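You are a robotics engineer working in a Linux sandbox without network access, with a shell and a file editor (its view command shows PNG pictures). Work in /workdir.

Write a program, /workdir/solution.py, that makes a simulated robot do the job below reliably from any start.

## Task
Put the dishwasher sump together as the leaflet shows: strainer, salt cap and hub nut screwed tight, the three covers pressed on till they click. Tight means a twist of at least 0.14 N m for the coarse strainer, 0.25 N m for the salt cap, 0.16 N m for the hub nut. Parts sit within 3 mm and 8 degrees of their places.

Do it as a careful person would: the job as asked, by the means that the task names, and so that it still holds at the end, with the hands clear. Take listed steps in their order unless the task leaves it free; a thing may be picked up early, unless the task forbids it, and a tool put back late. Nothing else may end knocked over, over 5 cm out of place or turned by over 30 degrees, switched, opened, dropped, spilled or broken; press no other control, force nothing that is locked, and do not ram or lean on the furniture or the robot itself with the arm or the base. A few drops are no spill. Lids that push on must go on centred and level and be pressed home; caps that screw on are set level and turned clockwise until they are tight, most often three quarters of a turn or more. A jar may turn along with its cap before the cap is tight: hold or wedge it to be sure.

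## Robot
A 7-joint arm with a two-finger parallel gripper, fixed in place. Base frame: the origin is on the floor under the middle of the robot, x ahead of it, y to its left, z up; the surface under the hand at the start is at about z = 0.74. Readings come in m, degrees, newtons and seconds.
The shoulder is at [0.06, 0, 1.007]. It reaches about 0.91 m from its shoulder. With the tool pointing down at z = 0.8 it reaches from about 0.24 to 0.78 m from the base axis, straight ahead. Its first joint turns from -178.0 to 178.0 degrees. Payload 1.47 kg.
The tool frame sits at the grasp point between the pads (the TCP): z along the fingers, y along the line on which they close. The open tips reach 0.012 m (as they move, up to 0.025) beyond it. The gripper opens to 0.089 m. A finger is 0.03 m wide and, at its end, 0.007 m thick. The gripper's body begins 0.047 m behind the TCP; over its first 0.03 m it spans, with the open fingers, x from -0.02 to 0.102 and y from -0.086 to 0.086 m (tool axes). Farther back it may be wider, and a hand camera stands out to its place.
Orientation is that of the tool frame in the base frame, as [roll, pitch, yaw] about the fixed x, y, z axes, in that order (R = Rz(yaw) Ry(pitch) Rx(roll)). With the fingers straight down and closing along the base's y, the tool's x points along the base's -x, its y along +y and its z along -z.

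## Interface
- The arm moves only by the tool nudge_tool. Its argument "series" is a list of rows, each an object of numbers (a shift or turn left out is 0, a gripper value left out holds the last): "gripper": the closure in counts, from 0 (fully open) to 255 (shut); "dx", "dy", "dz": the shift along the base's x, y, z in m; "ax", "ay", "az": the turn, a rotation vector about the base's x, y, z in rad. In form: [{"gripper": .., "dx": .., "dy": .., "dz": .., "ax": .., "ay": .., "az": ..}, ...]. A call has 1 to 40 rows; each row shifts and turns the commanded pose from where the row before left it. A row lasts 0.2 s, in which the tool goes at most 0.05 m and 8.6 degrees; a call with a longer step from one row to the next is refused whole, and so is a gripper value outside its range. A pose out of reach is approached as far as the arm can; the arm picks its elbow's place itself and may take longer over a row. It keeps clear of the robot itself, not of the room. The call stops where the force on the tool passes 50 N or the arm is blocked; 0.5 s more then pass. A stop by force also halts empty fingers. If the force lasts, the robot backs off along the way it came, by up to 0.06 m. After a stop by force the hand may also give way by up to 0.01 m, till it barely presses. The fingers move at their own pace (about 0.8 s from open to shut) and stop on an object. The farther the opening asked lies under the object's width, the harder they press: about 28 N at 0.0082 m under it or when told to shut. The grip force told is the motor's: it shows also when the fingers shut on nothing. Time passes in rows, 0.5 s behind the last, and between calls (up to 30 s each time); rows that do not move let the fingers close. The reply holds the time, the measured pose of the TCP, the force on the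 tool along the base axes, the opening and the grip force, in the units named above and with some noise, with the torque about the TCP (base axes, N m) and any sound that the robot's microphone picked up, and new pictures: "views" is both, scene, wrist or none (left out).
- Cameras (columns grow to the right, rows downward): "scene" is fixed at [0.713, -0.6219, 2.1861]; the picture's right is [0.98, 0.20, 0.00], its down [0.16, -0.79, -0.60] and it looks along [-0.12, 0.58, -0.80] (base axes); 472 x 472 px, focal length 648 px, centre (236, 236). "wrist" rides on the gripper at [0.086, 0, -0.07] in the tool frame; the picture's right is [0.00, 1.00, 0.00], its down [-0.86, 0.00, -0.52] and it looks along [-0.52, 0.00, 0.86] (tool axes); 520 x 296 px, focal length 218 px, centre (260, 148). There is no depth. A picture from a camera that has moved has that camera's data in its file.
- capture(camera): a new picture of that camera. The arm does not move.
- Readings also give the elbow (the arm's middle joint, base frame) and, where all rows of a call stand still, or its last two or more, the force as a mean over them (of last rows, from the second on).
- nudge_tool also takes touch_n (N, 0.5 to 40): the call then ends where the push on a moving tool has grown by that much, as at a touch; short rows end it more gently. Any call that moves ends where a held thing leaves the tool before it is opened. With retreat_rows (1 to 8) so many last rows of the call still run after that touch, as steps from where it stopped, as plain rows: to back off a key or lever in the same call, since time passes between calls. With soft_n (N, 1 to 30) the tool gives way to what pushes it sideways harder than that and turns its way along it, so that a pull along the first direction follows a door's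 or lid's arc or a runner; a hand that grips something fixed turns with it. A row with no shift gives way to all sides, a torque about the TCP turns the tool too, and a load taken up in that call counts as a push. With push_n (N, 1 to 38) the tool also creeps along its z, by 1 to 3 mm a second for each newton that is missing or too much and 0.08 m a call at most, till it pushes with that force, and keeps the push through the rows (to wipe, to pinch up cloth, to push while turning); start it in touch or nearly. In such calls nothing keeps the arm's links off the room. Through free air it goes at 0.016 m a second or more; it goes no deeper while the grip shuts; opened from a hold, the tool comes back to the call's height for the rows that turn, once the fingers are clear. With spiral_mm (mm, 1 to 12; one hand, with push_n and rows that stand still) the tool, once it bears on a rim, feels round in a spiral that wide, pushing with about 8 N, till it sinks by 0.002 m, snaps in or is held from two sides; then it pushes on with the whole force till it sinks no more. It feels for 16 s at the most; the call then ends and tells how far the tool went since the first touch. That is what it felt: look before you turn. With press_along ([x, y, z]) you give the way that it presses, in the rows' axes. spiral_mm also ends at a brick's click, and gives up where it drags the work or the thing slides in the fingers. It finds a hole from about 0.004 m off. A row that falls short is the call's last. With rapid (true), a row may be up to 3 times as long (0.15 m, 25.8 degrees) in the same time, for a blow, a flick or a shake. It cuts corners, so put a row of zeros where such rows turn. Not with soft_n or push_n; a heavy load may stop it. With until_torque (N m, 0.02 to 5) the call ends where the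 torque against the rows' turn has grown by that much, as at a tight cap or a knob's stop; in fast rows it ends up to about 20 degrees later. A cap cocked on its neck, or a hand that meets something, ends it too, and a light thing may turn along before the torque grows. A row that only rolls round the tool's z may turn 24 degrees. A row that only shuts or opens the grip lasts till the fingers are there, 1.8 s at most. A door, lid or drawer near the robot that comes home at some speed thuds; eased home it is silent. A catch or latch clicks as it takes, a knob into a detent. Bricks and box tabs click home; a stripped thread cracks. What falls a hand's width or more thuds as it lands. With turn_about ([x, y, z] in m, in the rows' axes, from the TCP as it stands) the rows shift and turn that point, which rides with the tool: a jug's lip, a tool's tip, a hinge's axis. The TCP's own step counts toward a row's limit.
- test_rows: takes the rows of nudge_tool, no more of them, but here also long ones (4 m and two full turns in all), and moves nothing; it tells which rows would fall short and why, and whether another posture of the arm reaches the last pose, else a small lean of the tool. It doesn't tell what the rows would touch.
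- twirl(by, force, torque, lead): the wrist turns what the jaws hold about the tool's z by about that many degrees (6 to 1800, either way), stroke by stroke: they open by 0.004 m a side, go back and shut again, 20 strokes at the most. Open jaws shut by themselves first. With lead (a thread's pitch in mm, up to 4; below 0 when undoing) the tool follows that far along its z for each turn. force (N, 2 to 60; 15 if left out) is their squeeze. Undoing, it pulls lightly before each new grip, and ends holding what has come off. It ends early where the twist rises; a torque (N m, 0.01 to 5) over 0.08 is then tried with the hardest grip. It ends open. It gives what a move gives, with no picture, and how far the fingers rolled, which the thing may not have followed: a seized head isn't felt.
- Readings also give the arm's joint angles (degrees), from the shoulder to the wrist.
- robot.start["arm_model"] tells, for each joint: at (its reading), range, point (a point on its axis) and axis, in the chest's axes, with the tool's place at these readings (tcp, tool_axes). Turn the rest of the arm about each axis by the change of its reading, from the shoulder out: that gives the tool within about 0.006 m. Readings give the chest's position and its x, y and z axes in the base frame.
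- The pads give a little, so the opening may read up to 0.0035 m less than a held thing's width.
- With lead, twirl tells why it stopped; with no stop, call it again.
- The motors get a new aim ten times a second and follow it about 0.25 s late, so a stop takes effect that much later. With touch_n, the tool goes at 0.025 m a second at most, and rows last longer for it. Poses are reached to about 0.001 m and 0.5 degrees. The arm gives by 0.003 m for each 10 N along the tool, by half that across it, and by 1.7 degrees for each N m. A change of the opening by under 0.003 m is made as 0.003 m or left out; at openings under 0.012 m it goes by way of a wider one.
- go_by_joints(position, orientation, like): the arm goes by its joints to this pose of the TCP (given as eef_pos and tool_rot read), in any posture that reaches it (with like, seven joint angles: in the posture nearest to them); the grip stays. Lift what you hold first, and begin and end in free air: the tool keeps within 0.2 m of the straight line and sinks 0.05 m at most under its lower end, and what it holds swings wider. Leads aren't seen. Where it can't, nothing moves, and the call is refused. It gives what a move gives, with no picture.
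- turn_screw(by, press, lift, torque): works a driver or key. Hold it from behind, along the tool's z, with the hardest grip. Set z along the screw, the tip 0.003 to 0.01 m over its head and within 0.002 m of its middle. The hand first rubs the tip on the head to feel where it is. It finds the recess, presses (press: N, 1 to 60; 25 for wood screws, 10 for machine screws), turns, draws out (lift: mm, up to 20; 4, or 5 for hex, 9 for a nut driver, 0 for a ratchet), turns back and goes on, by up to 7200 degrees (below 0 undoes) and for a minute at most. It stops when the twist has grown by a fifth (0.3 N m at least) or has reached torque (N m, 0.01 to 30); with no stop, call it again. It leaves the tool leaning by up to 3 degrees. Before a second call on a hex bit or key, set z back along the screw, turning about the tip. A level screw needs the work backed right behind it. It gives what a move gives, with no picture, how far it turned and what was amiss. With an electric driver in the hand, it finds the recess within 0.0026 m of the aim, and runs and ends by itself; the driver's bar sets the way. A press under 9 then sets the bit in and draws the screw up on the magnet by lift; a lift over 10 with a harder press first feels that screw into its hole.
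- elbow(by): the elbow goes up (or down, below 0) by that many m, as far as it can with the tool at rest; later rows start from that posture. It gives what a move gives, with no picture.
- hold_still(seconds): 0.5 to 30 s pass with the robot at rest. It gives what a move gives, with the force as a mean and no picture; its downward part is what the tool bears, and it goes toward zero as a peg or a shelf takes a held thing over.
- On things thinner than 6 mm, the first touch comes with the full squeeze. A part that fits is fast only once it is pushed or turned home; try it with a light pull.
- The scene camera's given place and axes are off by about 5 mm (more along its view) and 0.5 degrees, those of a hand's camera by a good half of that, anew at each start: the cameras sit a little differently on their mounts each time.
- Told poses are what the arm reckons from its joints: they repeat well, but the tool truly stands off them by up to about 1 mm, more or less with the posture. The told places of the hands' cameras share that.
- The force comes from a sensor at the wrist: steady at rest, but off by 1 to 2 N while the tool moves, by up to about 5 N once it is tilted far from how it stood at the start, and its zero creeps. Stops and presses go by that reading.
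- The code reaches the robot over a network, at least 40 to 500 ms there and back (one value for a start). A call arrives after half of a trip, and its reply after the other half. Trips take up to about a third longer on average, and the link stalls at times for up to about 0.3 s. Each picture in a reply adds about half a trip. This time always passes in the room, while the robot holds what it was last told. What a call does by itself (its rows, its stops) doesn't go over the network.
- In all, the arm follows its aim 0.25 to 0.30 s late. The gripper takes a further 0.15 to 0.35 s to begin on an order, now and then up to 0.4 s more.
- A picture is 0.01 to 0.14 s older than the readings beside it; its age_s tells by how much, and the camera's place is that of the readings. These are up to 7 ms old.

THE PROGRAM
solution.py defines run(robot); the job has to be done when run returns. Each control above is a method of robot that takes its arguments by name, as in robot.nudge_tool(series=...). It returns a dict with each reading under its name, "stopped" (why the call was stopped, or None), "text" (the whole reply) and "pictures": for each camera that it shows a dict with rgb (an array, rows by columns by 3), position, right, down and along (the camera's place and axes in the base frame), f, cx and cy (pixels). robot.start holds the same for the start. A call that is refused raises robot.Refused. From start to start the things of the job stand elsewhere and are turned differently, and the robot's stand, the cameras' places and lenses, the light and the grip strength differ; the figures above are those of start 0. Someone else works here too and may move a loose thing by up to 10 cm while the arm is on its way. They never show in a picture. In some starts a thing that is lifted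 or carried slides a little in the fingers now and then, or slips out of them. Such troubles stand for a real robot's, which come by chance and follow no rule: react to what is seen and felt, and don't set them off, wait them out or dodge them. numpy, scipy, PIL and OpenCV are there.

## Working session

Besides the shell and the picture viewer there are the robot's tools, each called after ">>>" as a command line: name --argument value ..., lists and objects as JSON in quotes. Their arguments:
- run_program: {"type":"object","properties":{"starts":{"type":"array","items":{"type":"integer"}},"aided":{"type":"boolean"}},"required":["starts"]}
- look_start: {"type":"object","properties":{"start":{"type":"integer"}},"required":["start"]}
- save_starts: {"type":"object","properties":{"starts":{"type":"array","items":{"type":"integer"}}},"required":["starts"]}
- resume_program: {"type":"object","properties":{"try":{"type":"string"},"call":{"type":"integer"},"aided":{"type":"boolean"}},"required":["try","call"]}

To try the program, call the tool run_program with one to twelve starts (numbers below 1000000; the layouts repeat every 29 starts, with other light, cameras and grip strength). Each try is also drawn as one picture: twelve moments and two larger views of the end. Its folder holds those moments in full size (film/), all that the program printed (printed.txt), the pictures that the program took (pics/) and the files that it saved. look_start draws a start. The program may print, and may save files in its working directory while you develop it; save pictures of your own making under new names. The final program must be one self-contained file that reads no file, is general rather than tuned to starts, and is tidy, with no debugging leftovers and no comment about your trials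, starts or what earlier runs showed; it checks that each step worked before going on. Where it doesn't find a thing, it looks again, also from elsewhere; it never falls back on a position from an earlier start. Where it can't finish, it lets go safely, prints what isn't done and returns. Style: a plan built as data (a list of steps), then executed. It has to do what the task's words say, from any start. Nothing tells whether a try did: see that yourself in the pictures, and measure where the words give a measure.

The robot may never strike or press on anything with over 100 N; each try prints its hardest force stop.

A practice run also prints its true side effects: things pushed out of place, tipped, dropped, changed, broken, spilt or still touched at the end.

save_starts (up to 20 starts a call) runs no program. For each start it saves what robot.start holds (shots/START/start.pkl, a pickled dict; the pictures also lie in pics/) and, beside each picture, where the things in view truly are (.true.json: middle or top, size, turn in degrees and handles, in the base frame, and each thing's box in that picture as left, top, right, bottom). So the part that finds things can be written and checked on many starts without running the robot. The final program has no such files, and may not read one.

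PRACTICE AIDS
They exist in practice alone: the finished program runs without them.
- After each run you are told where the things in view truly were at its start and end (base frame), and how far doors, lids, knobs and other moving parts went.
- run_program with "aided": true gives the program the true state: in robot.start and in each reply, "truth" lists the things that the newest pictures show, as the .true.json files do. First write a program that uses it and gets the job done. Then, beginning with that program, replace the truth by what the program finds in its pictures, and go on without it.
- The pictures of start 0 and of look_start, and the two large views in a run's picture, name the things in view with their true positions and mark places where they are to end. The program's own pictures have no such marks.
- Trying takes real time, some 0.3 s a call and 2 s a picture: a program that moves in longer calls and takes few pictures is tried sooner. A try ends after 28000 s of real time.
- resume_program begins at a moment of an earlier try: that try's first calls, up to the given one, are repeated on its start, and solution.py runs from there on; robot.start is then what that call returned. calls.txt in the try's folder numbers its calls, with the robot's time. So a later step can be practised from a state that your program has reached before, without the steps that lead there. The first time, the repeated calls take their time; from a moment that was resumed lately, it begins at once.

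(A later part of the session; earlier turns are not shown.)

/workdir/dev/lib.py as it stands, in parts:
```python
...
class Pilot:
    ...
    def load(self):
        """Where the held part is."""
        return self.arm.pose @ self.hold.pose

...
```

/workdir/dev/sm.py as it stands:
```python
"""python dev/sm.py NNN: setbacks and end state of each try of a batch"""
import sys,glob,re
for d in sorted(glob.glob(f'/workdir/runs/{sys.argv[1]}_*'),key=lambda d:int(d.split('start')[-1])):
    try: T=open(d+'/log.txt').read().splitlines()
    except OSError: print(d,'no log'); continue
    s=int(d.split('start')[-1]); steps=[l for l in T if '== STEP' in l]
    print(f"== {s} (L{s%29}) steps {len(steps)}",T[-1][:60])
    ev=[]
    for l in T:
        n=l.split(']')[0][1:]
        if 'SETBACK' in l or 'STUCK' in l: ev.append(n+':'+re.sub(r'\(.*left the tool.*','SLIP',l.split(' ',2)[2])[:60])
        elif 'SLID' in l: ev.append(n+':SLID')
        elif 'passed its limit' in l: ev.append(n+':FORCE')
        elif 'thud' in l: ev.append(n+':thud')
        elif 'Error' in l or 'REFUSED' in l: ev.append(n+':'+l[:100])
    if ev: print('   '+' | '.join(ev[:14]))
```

>>> run_program --starts '[174,177,179,180,181,183,184,187,188,190]' --aided true

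```text
start 174: the program ran to its end; ended at 985 s after 310 calls; force stops 0; side effects: none; picture: runs/051_start174/film.png
truly, at the start (base frame, m): dishwasher sump middle [0.437, 0.372, 0.811], turned -46.0 degrees; pump impeller middle [0.168, 0.449, 0.764], turned 142.0 degrees; mesh filter middle [0.011, 0.61, 0.759], turned 160.0 degrees; flood float middle [0.079, 0.658, 0.751], turned 170.0 degrees; salt cap seal middle [0.549, 0.101, 0.763], turned -39.0 degrees; bearing ring middle [0.613, 0.049, 0.763], turned -39.0 degrees; spray arm middle [0.815, 0.147, 0.761], turned 31.0 degrees; thrust washer middle [0.673, 0.122, 0.762], turned -39.0 degrees; valve cap middle [0.148, 0.607, 0.766], turned -45.0 degrees; pump cover middle [0.201, 0.554, 0.767], turned -45.0 degrees; coarse strainer middle [0.313, 0.551, 0.78], turned -64.0 degrees; float dome middle [0.269, 0.669, 0.772], turned 149.0 degrees; salt cap middle [0.607, 0.213, 0.763], turned 161.0 degrees; hub nut middle [0.691, 0.261, 0.762], turned -5.0 degrees; spray arm board middle [0.667, 0.127, 0.752], turned -39.0 degrees
truly, at the end (base frame, m): dishwasher sump middle [0.436, 0.372, 0.811], turned -46.0 degrees; mesh filter middle [0.331, 0.41, 0.797], turned 121.0 degrees; flood float middle [0.548, 0.341, 0.789], turned 116.0 degrees; salt cap seal middle [0.47, 0.266, 0.78], turned -45.0 degrees; spray arm middle [0.462, 0.396, 0.856], turned 133.0 degrees; valve cap middle [0.41, 0.485, 0.792], turned -76.0 degrees; pump cover middle [0.395, 0.331, 0.794], turned -60.0 degrees; coarse strainer middle [0.331, 0.409, 0.807], turned -71.0 degrees; float dome middle [0.549, 0.341, 0.798], turned 111.0 degrees; salt cap middle [0.47, 0.265, 0.793], turned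 -69.0 degrees; hub nut middle [0.462, 0.396, 0.879], turned 16.0 degrees; sump leaflet middle [0.635, 0.575, 0.873], turned -41.0 degrees; sump parts board middle [0.204, 0.551, 0.748], turned -45.0 degrees; spray arm board middle [0.668, 0.125, 0.752], turned -38.0 degrees

start 177: the program ran to its end; ended at 1002 s after 299 calls; force stops 0; side effects: none; picture: runs/051_start177/film.png
truly, at the start (base frame, m): dishwasher sump middle [0.496, 0.331, 0.811], turned -45.0 degrees; valve ball middle [0.153, 0.473, 0.762], turned -38.0 degrees; pump impeller middle [0.064, 0.56, 0.752], turned 96.0 degrees; mesh filter middle [0.378, 0.175, 0.759], turned -40.0 degrees; flood float middle [0.199, 0.377, 0.763], turned 168.0 degrees; salt cap seal middle [0.569, 0.088, 0.763], turned -45.0 degrees; bearing ring middle [0.627, 0.029, 0.763], turned -45.0 degrees; spray arm middle [0.82, 0.008, 0.757], turned -80.0 degrees; thrust washer middle [0.694, 0.096, 0.762], turned -45.0 degrees; valve cap middle [0.181, 0.57, 0.766], turned -48.0 degrees; pump cover middle [0.231, 0.515, 0.767], turned -48.0 degrees; coarse strainer middle [0.378, 0.49, 0.78], turned 133.0 degrees; float dome middle [0.07, 0.44, 0.76], turned 147.0 degrees; salt cap middle [0.554, -0.032, 0.751], turned -9.0 degrees; hub nut middle [0.775, 0.257, 0.75], turned -148.0 degrees; spray arm board middle [0.689, 0.102, 0.752], turned -45.0 degrees
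truly, at the end (base frame, m): dishwasher sump middle [0.495, 0.331, 0.811], turned -45.0 degrees; mesh filter middle [0.389, 0.366, 0.797], turned -25.0 degrees; flood float middle [0.608, 0.303, 0.789], turned 131.0 degrees; spray arm middle [0.52, 0.355, 0.856], turned -44.0 degrees; valve cap middle [0.466, 0.444, 0.792], turned -79.0 degrees; pump cover middle [0.454, 0.289, 0.794], turned -101.0 degrees; coarse strainer middle [0.389, 0.366, 0.807], turned 118.0 degrees; float dome middle [0.608, 0.303, 0.798], turned 87.0 degrees; salt cap middle [0.531, 0.225, 0.793], turned 128.0 degrees; hub nut middle [0.52, 0.356, 0.879], turned -124.0 degrees; sump leaflet middle [0.678, 0.518, 0.873], turned -46.0 degrees; spray arm board middle [0.691, 0.101, 0.752], turned -45.0 degrees; sump parts board middle [0.234, 0.511, 0.748], turned -48.0 degrees

start 179: the program ran to its end; ended at 955 s after 319 calls; force stops 0; side effects: none; picture: runs/051_start179/film.png
truly, at the start (base frame, m): dishwasher sump middle [0.472, 0.237, 0.811], turned -43.0 degrees; valve ball middle [0.054, 0.411, 0.75], turned 148.0 degrees; pump impeller middle [0.259, 0.204, 0.752], turned 163.0 degrees; mesh filter middle [0.035, 0.469, 0.759], turned 36.0 degrees; flood float middle [0.345, 0.368, 0.759], turned 38.0 degrees; salt cap seal middle [0.563, -0.004, 0.763], turned -44.0 degrees; bearing ring middle [0.623, -0.062, 0.763], turned -44.0 degrees; spray arm middle [0.818, 0.036, 0.761], turned 35.0 degrees; thrust washer middle [0.689, 0.007, 0.762], turned -44.0 degrees; valve cap middle [0.183, 0.501, 0.766], turned -45.0 degrees; pump cover middle [0.236, 0.448, 0.767], turned -45.0 degrees; coarse strainer middle [0.266, 0.529, 0.78],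 turned -72.0 degrees; float dome middle [0.179, 0.284, 0.767], turned -85.0 degrees; salt cap middle [0.615, -0.138, 0.759], turned -130.0 degrees; hub nut middle [0.715, -0.141, 0.758], turned -55.0 degrees; spray arm board middle [0.683, 0.013, 0.752], turned -44.0 degrees
truly, at the end (base frame, m): dishwasher sump middle [0.471, 0.237, 0.811], turned -44.0 degrees; mesh filter middle [0.365, 0.271, 0.797], turned -15.0 degrees; flood float middle [0.585, 0.212, 0.789], turned -76.0 degrees; salt cap seal middle [0.51, 0.132, 0.78], turned 16.0 degrees; spray arm middle [0.495, 0.263, 0.856], turned -42.0 degrees; valve cap middle [0.44, 0.35, 0.792], turned -82.0 degrees; pump cover middle [0.431, 0.195, 0.794], turned -103.0 degrees; coarse strainer middle [0.364, 0.27, 0.807], turned -97.0 degrees; float dome middle [0.585, 0.212, 0.798], turned -138.0 degrees; salt cap middle [0.509, 0.132, 0.793], turned 97.0 degrees; hub nut middle [0.495, 0.263, 0.879], turned -17.0 degrees; sump leaflet middle [0.659, 0.473, 0.873], turned -48.0 degrees; spray arm board middle [0.685, 0.015, 0.752], turned -44.0 degrees; sump parts board middle [0.24, 0.445, 0.748], turned -45.0 degrees
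salt cap seal: it is not home

start 180: the program ran to its end; ended at 1197 s after 424 calls; force stops 0; side effects: none; picture: runs/051_start180/film.png
truly, at the start (base frame, m): dishwasher sump middle [0.477, 0.392, 0.811], turned -45.0 degrees; valve ball middle [0.363, 0.66, 0.762], turned -53.0 degrees; pump impeller middle [0.264, 0.33, 0.752], turned -68.0 degrees; mesh filter middle [0.074, 0.651, 0.759], turned 17.0 degrees; flood float middle [0.224, 0.483, 0.763], turned 28.0 degrees; salt cap seal middle [0.558, 0.15, 0.763], turned -48.0 degrees; bearing ring middle [0.613, 0.088, 0.763], turned -48.0 degrees; spray arm middle [0.778, 0.024, 0.756], turned -85.0 degrees; thrust washer middle [0.684, 0.152, 0.762], turned -48.0 degrees; valve cap middle [0.2, 0.651, 0.766], turned -45.0 degrees; pump cover middle [0.253, 0.597, 0.767], turned -45.0 degrees; coarse strainer middle [0.312, 0.282, 0.768], turned -145.0 degrees; float dome middle [0.236, 0.721, 0.772], turned 95.0 degrees; salt cap middle [0.699, 0.328, 0.76], turned 37.0 degrees; hub nut middle [0.609, 0.255, 0.762], turned 21.0 degrees
truly, at the end (base frame, m): dishwasher sump middle [0.476, 0.392, 0.811], turned -45.0 degrees; mesh filter middle [0.371, 0.427, 0.797], turned -21.0 degrees; flood float middle [0.589, 0.362, 0.789], turned -2.0 degrees; salt cap seal middle [0.512, 0.285, 0.78], turned 20.0 degrees; spray arm middle [0.501, 0.416, 0.856], turned 134.0 degrees; valve cap middle [0.449, 0.505, 0.792], turned -70.0 degrees; pump cover middle [0.435, 0.351, 0.794], turned -98.0 degrees; coarse strainer middle [0.371, 0.428, 0.807], turned -138.0 degrees; float dome middle [0.589, 0.363, 0.798], turned 50.0 degrees; salt cap middle [0.511, 0.285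, 0.793], turned 172.0 degrees; hub nut middle [0.501, 0.416, 0.879], turned 69.0 degrees; sump leaflet middle [0.667, 0.593, 0.873], turned -40.0 degrees; sump parts board middle [0.257, 0.594, 0.748], turned -45.0 degrees; spray arm board middle [0.689, 0.158, 0.752], turned -48.0 degrees
salt cap seal: it is not home
salt cap seal: it is not home

start 181: the program ran to its end; ended at 1010 s after 351 calls; force stops 0; side effects: none; picture: runs/051_start181/film.png
truly, at the start (base frame, m): dishwasher sump middle [0.477, 0.321, 0.811], turned -45.0 degrees; pump impeller middle [0.124, 0.634, 0.752], turned -89.0 degrees; mesh filter middle [0.288, 0.432, 0.771], turned -172.0 degrees; flood float middle [0.238, 0.677, 0.763], turned -63.0 degrees; salt cap seal middle [0.573, 0.083, 0.763], turned -46.0 degrees; bearing ring middle [0.632, 0.023, 0.763], turned -46.0 degrees; spray arm middle [0.759, -0.031, 0.756], turned -146.0 degrees; thrust washer middle [0.699, 0.09, 0.762], turned -46.0 degrees; valve cap middle [0.183, 0.572, 0.766], turned -45.0 degrees; pump cover middle [0.236, 0.519, 0.767], turned -45.0 degrees; coarse strainer middle [0.492, 0.569, 0.767], turned -55.0 degrees; float dome middle [0.275, 0.614, 0.772], turned -45.0 degrees; salt cap middle [0.513, 0.004, 0.751], turned -66.0 degrees; hub nut middle [0.626, 0.173, 0.762], turned -37.0 degrees
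truly, at the end (base frame, m): dishwasher sump middle [0.476, 0.319, 0.811], turned -46.0 degrees; mesh filter middle [0.371, 0.356, 0.797], turned 179.0 degrees; flood float middle [0.588, 0.29, 0.789], turned -109.0 degrees; salt cap seal middle [0.511, 0.214, 0.78], turned -89.0 degrees; spray arm middle [0.501, 0.344, 0.856], turned 134.0 degrees; valve cap middle [0.449, 0.433, 0.792], turned -76.0 degrees; pump cover middle [0.435, 0.279, 0.794], turned -105.0 degrees; coarse strainer middle [0.37, 0.356, 0.807], turned -8.0 degrees; float dome middle [0.589, 0.29, 0.798], turned -90.0 degrees; salt cap middle [0.51, 0.213, 0.793], turned 78.0 degrees; hub nut middle [0.501, 0.344, 0.879], turned -16.0 degrees; sump leaflet middle [0.687, 0.539, 0.873], turned -43.0 degrees; sump parts board middle [0.24, 0.515, 0.748], turned -45.0 degrees; spray arm board middle [0.697, 0.092, 0.752], turned -44.0 degrees

start 183: the program ran to its end; ended at 1130 s after 338 calls; force stops 0; side effects: none; picture: runs/051_start183/film.png
truly, at the start (base frame, m): dishwasher sump middle [0.469, 0.371, 0.811], turned -47.0 degrees; valve ball middle [0.18, 0.407, 0.75], turned 138.0 degrees; pump impeller middle [0.279, 0.341, 0.752], turned 158.0 degrees; mesh filter middle [0.134, 0.478, 0.766], turned -132.0 degrees; flood float middle [0.337, 0.255, 0.751], turned -143.0 degrees; salt cap seal middle [0.577, 0.152, 0.763], turned -43.0 degrees; bearing ring middle [0.638, 0.095, 0.763], turned -43.0 degrees; spray arm middle [0.763, 0.015, 0.754], turned -150.0 degrees; thrust washer middle [0.703, 0.164, 0.762], turned -43.0 degrees; valve cap middle [0.187, 0.652, 0.766], turned -46.0 degrees; pump cover middle [0.239, 0.598, 0.767], turned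 -46.0 degrees; coarse strainer middle [0.368, 0.646, 0.78], turned 121.0 degrees; float dome middle [0.235, 0.715, 0.772], turned 13.0 degrees; salt cap middle [0.498, 0.095, 0.751], turned 174.0 degrees; hub nut middle [0.718, 0.314, 0.762], turned -128.0 degrees
truly, at the end (base frame, m): dishwasher sump middle [0.467, 0.369, 0.811], turned -47.0 degrees; mesh filter middle [0.363, 0.409, 0.797], turned -128.0 degrees; flood float middle [0.579, 0.337, 0.789], turned -153.0 degrees; salt cap seal middle [0.498, 0.263, 0.78], turned -92.0 degrees; spray arm middle [0.493, 0.393, 0.856], turned -48.0 degrees; valve cap middle [0.444, 0.483, 0.792], turned -78.0 degrees; pump cover middle [0.425, 0.33, 0.794], turned -101.0 degrees; coarse strainer middle [0.363, 0.409, 0.807], turned 105.0 degrees; float dome middle [0.579, 0.336, 0.798], turned -26.0 degrees; salt cap middle [0.498, 0.261, 0.793], turned -39.0 degrees; hub nut middle [0.493, 0.393, 0.879], turned -106.0 degrees; sump leaflet middle [0.693, 0.61, 0.873], turned -42.0 degrees; spray arm board middle [0.704, 0.164, 0.752], turned -41.0 degrees; sump parts board middle [0.242, 0.594, 0.748], turned -46.0 degrees

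start 184: the program ran to its end; ended at 969 s after 333 calls; force stops 0; side effects: none; picture: runs/051_start184/film.png
truly, at the start (base frame, m): dishwasher sump middle [0.498, 0.339, 0.811], turned -43.0 degrees; pump impeller middle [0.093, 0.559, 0.759], turned 154.0 degrees; mesh filter middle [0.119, 0.449, 0.765], turned -47.0 degrees; flood float middle [0.228, 0.462, 0.763], turned 13.0 degrees; salt cap seal middle [0.587, 0.102, 0.763], turned -45.0 degrees; bearing ring middle [0.646, 0.044, 0.763], turned -45.0 degrees; spray arm middle [0.767, 0.057, 0.761], turned 45.0 degrees; thrust washer middle [0.713, 0.112, 0.762], turned -45.0 degrees; valve cap middle [0.207, 0.593, 0.766], turned -46.0 degrees; pump cover middle [0.259, 0.539, 0.767], turned -46.0 degrees; coarse strainer middle [0.278, 0.305, 0.768], turned 167.0 degrees; float dome middle [0.307, 0.594, 0.772], turned 51.0 degrees; salt cap middle [0.654, 0.17, 0.763], turned -45.0 degrees; hub nut middle [0.879, 0.056, 0.75], turned -113.0 degrees; sump parts board middle [0.263, 0.536, 0.748], turned -46.0 degrees
truly, at the end (base frame, m): dishwasher sump middle [0.497, 0.337, 0.811], turned -44.0 degrees; mesh filter middle [0.39, 0.37, 0.797], turned -38.0 degrees; flood float middle [0.61, 0.312, 0.789], turned -25.0 degrees; salt cap seal middle [0.535, 0.233, 0.78], turned -50.0 degrees; spray arm middle [0.52, 0.363, 0.856], turned -45.0 degrees; valve cap middle [0.466, 0.45, 0.792], turned -106.0 degrees; pump cover middle [0.457, 0.295, 0.794], turned -97.0 degrees; coarse strainer middle [0.39, 0.37, 0.807], turned 161.0 degrees; float dome middle [0.611, 0.312, 0.798], turned 16.0 degrees; salt cap middle [0.535, 0.232, 0.793], turned 87.0 degrees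; hub nut middle [0.521, 0.363, 0.879], turned -75.0 degrees; sump leaflet middle [0.681, 0.566, 0.873], turned -45.0 degrees; spray arm board middle [0.708, 0.117, 0.752], turned -44.0 degrees; sump parts board middle [0.263, 0.536, 0.748], turned -46.0 degrees
valve cap: the arm stopped on its way (the held thing left the tool; the commanded pose is now the measured one)

start 187: the program ran to its end; ended at 1065 s after 362 calls; force stops 0; side effects: none; picture: runs/051_start187/film.png
truly, at the start (base frame, m): dishwasher sump middle [0.45, 0.377, 0.811], turned -43.0 degrees; pump impeller middle [-0.013, 0.55, 0.752], turned -4.0 degrees; mesh filter middle [0.16, 0.381, 0.768], turned 32.0 degrees; flood float middle [0.24, 0.267, 0.751], turned 139.0 degrees; salt cap seal middle [0.52, 0.126, 0.763], turned -56.0 degrees; bearing ring middle [0.567, 0.057, 0.763], turned -56.0 degrees; spray arm middle [0.743, 0.022, 0.756], turned -150.0 degrees; thrust washer middle [0.645, 0.111, 0.762], turned -56.0 degrees; valve cap middle [0.148, 0.607, 0.766], turned -45.0 degrees; pump cover middle [0.201, 0.554, 0.767], turned -45.0 degrees; coarse strainer middle [0.158, 0.711, 0.768], turned -93.0 degrees; float dome middle [0.08, 0.646, 0.76], turned 180.0 degrees; salt cap middle [0.557, -0.043, 0.758], turned -164.0 degrees; hub nut middle [0.786, 0.246, 0.75], turned 176.0 degrees; spray arm board middle [0.641, 0.117, 0.752], turned -56.0 degrees
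truly, at the end (base frame, m): dishwasher sump middle [0.45, 0.376, 0.811], turned -44.0 degrees; mesh filter middle [0.343, 0.41, 0.797], turned -3.0 degrees; flood float middle [0.563, 0.35, 0.789], turned 110.0 degrees; salt cap seal middle [0.488, 0.271, 0.78], turned 1.0 degrees; spray arm middle [0.474, 0.402, 0.856], turned -43.0 degrees; valve cap middle [0.42, 0.489, 0.792], turned -66.0 degrees; pump cover middle [0.41, 0.335, 0.794], turned -103.0 degrees; coarse strainer middle [0.343, 0.41, 0.807], turned -121.0 degrees; float dome middle [0.564, 0.35, 0.798], turned 112.0 degrees; salt cap middle [0.487, 0.271, 0.793], turned 62.0 degrees; hub nut middle [0.474, 0.402, 0.879], turned -151.0 degrees; sump leaflet middle [0.65, 0.582, 0.873], turned -40.0 degrees; sump parts board middle [0.204, 0.551, 0.748], turned -45.0 degrees; spray arm board middle [0.648, 0.122, 0.752], turned -57.0 degrees
salt cap seal: there is no way to take it

start 188: the program ran to its end; ended at 997 s after 342 calls; force stops 0; side effects: none; picture: runs/051_start188/film.png
truly, at the start (base frame, m): dishwasher sump middle [0.512, 0.356, 0.811], turned -45.0 degrees; pump impeller middle [0.206, 0.405, 0.752], turned 72.0 degrees; mesh filter middle [0.286, 0.355, 0.759], turned 96.0 degrees; flood float middle [0.15, 0.506, 0.763], turned -67.0 degrees; salt cap seal middle [0.613, 0.13, 0.763], turned -47.0 degrees; bearing ring middle [0.669, 0.069, 0.763], turned -47.0 degrees; spray arm middle [0.84, 0.023, 0.755], turned 59.0 degrees; thrust washer middle [0.739, 0.134, 0.762], turned -47.0 degrees; valve cap middle [0.227, 0.623, 0.766], turned -45.0 degrees; pump cover middle [0.28, 0.57, 0.767], turned -45.0 degrees; coarse strainer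 middle [0.43, 0.56, 0.78], turned 37.0 degrees; float dome middle [0.347, 0.644, 0.772], turned -96.0 degrees; salt cap middle [0.431, 0.215, 0.751], turned 126.0 degrees; hub nut middle [0.803, 0.214, 0.762], turned 124.0 degrees
truly, at the end (base frame, m): dishwasher sump middle [0.511, 0.356, 0.811], turned -46.0 degrees; mesh filter middle [0.406, 0.392, 0.797], turned 80.0 degrees; flood float middle [0.624, 0.327, 0.789], turned -119.0 degrees; salt cap seal middle [0.546, 0.249, 0.78], turned -14.0 degrees; spray arm middle [0.537, 0.38, 0.856], turned -45.0 degrees; valve cap middle [0.484, 0.469, 0.792], turned -76.0 degrees; pump cover middle [0.47, 0.315, 0.794], turned -105.0 degrees; coarse strainer middle [0.406, 0.392, 0.807], turned 29.0 degrees; float dome middle [0.624, 0.326, 0.798], turned -134.0 degrees; salt cap middle [0.546, 0.249, 0.793], turned -20.0 degrees; hub nut middle [0.536, 0.38, 0.879], turned 147.0 degrees; sump leaflet middle [0.731, 0.566, 0.873], turned -39.0 degrees; spray arm board middle [0.734, 0.143, 0.752], turned -48.0 degrees; sump parts board middle [0.283, 0.566, 0.748], turned -45.0 degrees
spray arm: the fingers met something

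start 190: the program ran to its end; ended at 951 s after 312 calls; force stops 0; side effects: none; picture: runs/051_start190/film.png
truly, at the start (base frame, m): dishwasher sump middle [0.484, 0.318, 0.811], turned -46.0 degrees; valve ball middle [0.284, 0.328, 0.75], turned 104.0 degrees; pump impeller middle [0.19, 0.324, 0.752], turned -50.0 degrees; mesh filter middle [0.037, 0.528, 0.759], turned -175.0 degrees; flood float middle [0.235, 0.698, 0.758], turned -165.0 degrees; salt cap seal middle [0.569, 0.088, 0.763], turned -45.0 degrees; bearing ring middle [0.627, 0.029, 0.763], turned -45.0 degrees; spray arm middle [0.791, -0.038, 0.756], turned -90.0 degrees; thrust washer middle [0.694, 0.096, 0.762], turned -45.0 degrees; valve cap middle [0.183, 0.572, 0.766], turned -45.0 degrees; pump cover middle [0.236, 0.519, 0.767], turned -45.0 degrees; coarse strainer middle [0.151, 0.648, 0.768], turned 133.0 degrees; float dome middle [0.375, 0.517, 0.772], turned 138.0 degrees; salt cap middle [0.805, 0.24, 0.751], turned 113.0 degrees; hub nut middle [0.434, 0.164, 0.75], turned 40.0 degrees; sump parts board middle [0.24, 0.515, 0.748], turned -45.0 degrees
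truly, at the end (base frame, m): dishwasher sump middle [0.484, 0.316, 0.811], turned -46.0 degrees; mesh filter middle [0.379, 0.354, 0.797], turned 139.0 degrees; flood float middle [0.596, 0.285, 0.789], turned 137.0 degrees; salt cap seal middle [0.517, 0.209, 0.78], turned 9.0 degrees; spray arm middle [0.508, 0.341, 0.856], turned -46.0 degrees; valve cap middle [0.458, 0.43, 0.792], turned -76.0 degrees; pump cover middle [0.442, 0.276, 0.794], turned -107.0 degrees; coarse strainer middle [0.378, 0.354, 0.807], turned 106.0 degrees; float dome middle [0.596, 0.286, 0.798], turned 106.0 degrees; salt cap middle [0.517, 0.21, 0.793], turned -21.0 degrees; hub nut middle [0.509, 0.341, 0.879], turned 54.0 degrees; sump leaflet middle [0.649, 0.536, 0.873], turned -43.0 degrees; spray arm board middle [0.69, 0.104, 0.752], turned -46.0 degrees; sump parts board middle [0.24, 0.515, 0.748], turned -45.0 degrees
```

```bash
cd /workdir
python dev/sm.py 051; cat dev/truths.py; cat dev/rec.py | head -80; ls runs/051_start174
```

```text
== 174 (L0) steps 14 [310] wall 1089.89 cpu 74.67 MB 272.61 pics 85
   264:SLID
== 177 (L3) steps 14 [299] wall 1141.06 cpu 77.69 MB 276.71 pics 82
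== 179 (L5) steps 14 [319] wall 1106.89 cpu 79.97 MB 262.71 pics 86
   52:SLID | 183:salt cap seal it is not home
== 180 (L6) steps 14 [424] wall 1237.66 cpu 95.26 MB 296.26 pics 119
   201:salt cap seal it is not home | 232:salt cap seal it is not home
== 181 (L7) steps 14 [347] wall 1163.91 cpu 98.62 MB 279.24 pics 98
   1:[1]    REFUSED go_by_joints it found no way there; nothing moved | 2:[2]    REFUSED go_by_joints it found no way there; nothing moved | 3:[3]    REFUSED go_by_joints it found no way there; nothing moved | 4:[4]    REFUSED go_by_joints it found no way there; nothing moved
== 183 (L9) steps 14 [338] wall 1253.79 cpu 98.58 MB 276.92 pics 94
== 184 (L10) steps 14 [333] wall 1095.98 cpu 88.10 MB 270.59 pics 94
   35:SLID | 54:SLID | 146:thud | 146:valve cap the arm stopped on its way SLIP
== 187 (L13) steps 14 [362] wall 1123.24 cpu 88.74 MB 297.81 pics 106
   192:salt cap seal there is no way to take it | 243:SLID
== 188 (L14) steps 14 [338] wall 1052.19 cpu 84.69 MB 270.44 pics 93
   1:[1]    REFUSED go_by_joints it found no way there; nothing moved | 2:[2]    REFUSED go_by_joints it found no way there; nothing moved | 3:[3]    REFUSED go_by_joints it found no way there; nothing moved | 4:[4]    REFUSED go_by_joints it found no way there; nothing moved | 103:SLID | 255:spray arm the fingers met something
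== 190 (L16) steps 14 [312] wall 1040.06 cpu 79.84 MB 292.04 pics 85
"""python dev/truths.py run name [from to]: truth changes of a thing"""
import sys,pickle
L=pickle.load(open(f'/workdir/runs/{sys.argv[1]}/log.pkl','rb'))
for name in sys.argv[2].split(','):
    last=None
    for n,(c,k,o) in enumerate(L):
        if len(sys.argv)>3 and not int(sys.argv[3])<=n<=int(sys.argv[4]): continue
        for t in o.get('truth',[]):
            if name in t['name']:
                s=(t['centre'],t.get('yaw'),t.get('tilt'),t.get('foot_top_z'))
                if s!=last: print(n,o['clock'],t['name'],*s)
                last=s

import pickle as _pk, time as _tm, traceback as _tb
class _Rec:
    def __init__(s,r): s._r=r; s.start=r.start; s.Refused=r.Refused; s.log=[('start',{},r.start)]; s.tag=''; s.kept=[]; _REC[0]=s
    def __getattr__(s,n):
        f=getattr(s._r,n)
        def g(**k):
            try: o=f(**k)
            except s.Refused as e:
                trace('   REFUSED',n,e); raise
            o['tag']=s.tag; s.log.append((n,k,o))
            known=('clock','eef_pos','tool_rot','contact_force','ft_torque','gripper_width','grasp_force','joint','elbow','chest','mean force','stopped in row','stops so far')
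            extra=[l for l in o['text'].splitlines() if not l.startswith(known) and 'picture' not in l]
            opts={a:b for a,b in k.items() if a not in('series','position','orientation','like','views','press_along')}
            if 'eef_pos' in o and (extra or o['stopped'] or 'push_n' in opts):
                trace('   ',n,opts,'->',np.array(o['eef_pos'])*1000,'F',o.get('mean force',o['contact_force']),'Tz',o['ft_torque'][2],'w',o['gripper_width']*1000,o['grasp_force'],extra,(o['stopped'] or '')[:70].replace('stopped in ','').replace('the force on the tool changed by as much as was asked','TOUCH'))
            return o
        return g
_run=run
def run(robot):
    robot=_Rec(robot); t0=_tm.time(); c0=_tm.process_time()
    try: _run(robot)
    except Exception: trace(_tb.format_exc()); raise
    finally:
        trace('wall',_tm.time()-t0,'cpu',_tm.process_time()-c0,'MB',__import__('resource').getrusage(0).ru_maxrss/1024,'pics',sum('wrist' in o.get('pictures',{}) for _,_,o in robot.log))
        open('log.txt','w').write('\n'.join(_LINES)+'\n'); _pk.dump(robot.log,open('log.pkl','wb')); _pk.dump(robot.kept,open('kept.pkl','wb'))
calls.txt
film
film.png
kept.pkl
log.pkl
log.txt
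pics
printed.txt
solution.py
```

```bash
cd /workdir && cat > dev/verify.py <<'E'
"""python dev/verify.py NNN: last truth of every part in the sump frame at the time it was last seen"""
import sys,pickle,glob,numpy as np
seats={'impeller':(0,-58),'flood float':(100,60),'ball':(-100,60),'pump cover':(0,-58),'float dome':(100,60),'valve cap':(-100,60),'seal':(100,-50),'mesh':(-100,-50),'salt cap':(100,-50),'strainer':(-100,-50),'bearing':(0,35),'spray arm':(0,35),'washer':(0,35),'nut':(0,35)}
for r in sorted(glob.glob(f'/workdir/runs/{sys.argv[1]}_*')):
    L=pickle.load(open(r+'/log.pkl','rb'))
    last={}; sump=None
    for n,(c,k,o) in enumerate(L):
        T=o.get('truth',[])
        for t in T:
            if t['name']=='dishwasher sump': sump=t
        for t in T:
            for key in seats:
                if t['name'].endswith(key) or (key in('mesh','bearing') and key in t['name']):
                    last[key]=(t,sump,n)
    out=[]
    for key,(t,s,n) in last.items():
        a=np.radians(s['yaw']); R=np.array([[np.cos(a),np.sin(a)],[-np.sin(a),np.cos(a)]])
        d=R@(np.array(t['centre'][:2])-s['centre'][:2])*1000-seats[key]
        out.append(f"{key[:8]} {np.hypot(*d):.1f}/{t['centre'][2]*1000:.0f}/{t.get('tilt',0) or 0:.0f}")
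    print(r[-3:],' | '.join(sorted(out)))
    del L
E
python dev/verify.py 051
```

```text
174 ball 1.7/788/7 | bearing 0.9/844/0 | float do 0.8/798/0 | flood fl 1.0/789/0 | impeller 0.4/790/0 | mesh 0.9/797/0 | nut 0.9/879/0 | pump cov 1.0/794/0 | salt cap 0.6/793/0 | seal 0.8/780/0 | spray ar 0.9/856/0 | strainer 0.5/807/0 | valve ca 0.7/792/0 | washer 1.5/866/0
177 ball 1.3/788/7 | bearing 0.4/844/0 | float do 0.3/798/0 | flood fl 0.3/789/0 | impeller 1.4/790/0 | mesh 0.4/797/0 | nut 0.4/879/0 | pump cov 1.0/794/0 | salt cap 0.6/793/0 | seal 1.2/780/0 | spray ar 0.8/856/0 | strainer 0.4/807/0 | valve ca 0.7/792/0 | washer 0.4/866/0
179 ball 0.8/788/7 | bearing 0.9/844/0 | float do 1.4/798/0 | flood fl 1.4/789/0 | impeller 1.3/790/0 | mesh 0.8/797/0 | nut 0.9/879/0 | pump cov 0.4/794/0 | salt cap 0.9/793/0 | seal 1.9/780/0 | spray ar 0.9/856/0 | strainer 0.6/807/0 | valve ca 0.8/792/0 | washer 0.9/866/0
180 ball 1.2/788/8 | bearing 0.8/844/0 | float do 0.7/798/0 | flood fl 1.7/789/0 | impeller 0.0/790/0 | mesh 1.1/797/0 | nut 0.8/879/0 | pump cov 0.0/794/0 | salt cap 1.0/793/0 | seal 1.1/780/0 | spray ar 0.8/856/0 | strainer 1.2/807/0 | valve ca 1.3/792/0 | washer 0.8/866/0
181 ball 0.7/788/6 | bearing 1.1/844/0 | float do 1.3/798/0 | flood fl 1.4/789/0 | impeller 0.8/790/0 | mesh 0.5/797/0 | nut 0.7/879/0 | pump cov 0.8/794/0 | salt cap 0.8/793/0 | seal 2.2/780/0 | spray ar 0.7/856/0 | strainer 0.6/807/0 | valve ca 0.8/792/0 | washer 0.4/866/0
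183 ball 1.3/788/20 | bearing 0.4/844/0 | float do 0.8/798/0 | flood fl 0.2/789/0 | impeller 0.7/790/0 | mesh 1.2/797/0 | nut 0.4/879/0 | pump cov 0.7/794/0 | salt cap 1.0/793/0 | seal 1.4/780/0 | spray ar 0.4/856/0 | strainer 1.2/807/0 | valve ca 1.3/792/0 | washer 0.4/866/0
184 ball 1.2/788/17 | bearing 0.9/844/0 | float do 1.4/798/0 | flood fl 1.4/789/0 | impeller 0.8/790/0 | mesh 0.6/797/0 | nut 0.9/879/0 | pump cov 0.4/794/0 | salt cap 0.9/793/0 | seal 1.6/780/0 | spray ar 1.5/856/0 | strainer 0.6/807/0 | valve ca 0.8/792/0 | washer 0.9/866/0
187 ball 1.5/788/17 | bearing 0.9/844/0 | float do 0.5/798/0 | flood fl 0.7/789/0 | impeller 0.8/790/0 | mesh 0.6/797/0 | nut 0.9/879/0 | pump cov 0.8/794/0 | salt cap 0.5/793/0 | seal 0.9/780/0 | spray ar 0.9/856/0 | strainer 0.6/807/0 | valve ca 0.5/792/0 | washer 1.1/866/0
188 ball 0.7/788/42 | bearing 0.4/844/0 | float do 0.5/798/0 | flood fl 1.3/789/0 | impeller 1.0/790/0 | mesh 1.3/797/0 | nut 0.4/879/0 | pump cov 1.0/794/0 | salt cap 1.5/793/0 | seal 1.5/780/0 | spray ar 0.9/856/0 | strainer 1.3/807/0 | valve ca 0.9/792/0 | washer 0.4/866/0
190 ball 0.8/788/5 | bearing 0.4/844/0 | float do 0.7/798/0 | flood fl 1.0/789/0 | impeller 0.4/790/0 | mesh 0.9/797/0 | nut 0.7/879/0 | pump cov 0.4/794/0 | salt cap 0.8/793/0 | seal 0.6/780/0 | spray ar 1.4/856/0 | strainer 1.0/807/0 | valve ca 0.5/792/0 | washer 1.2/866/0
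```

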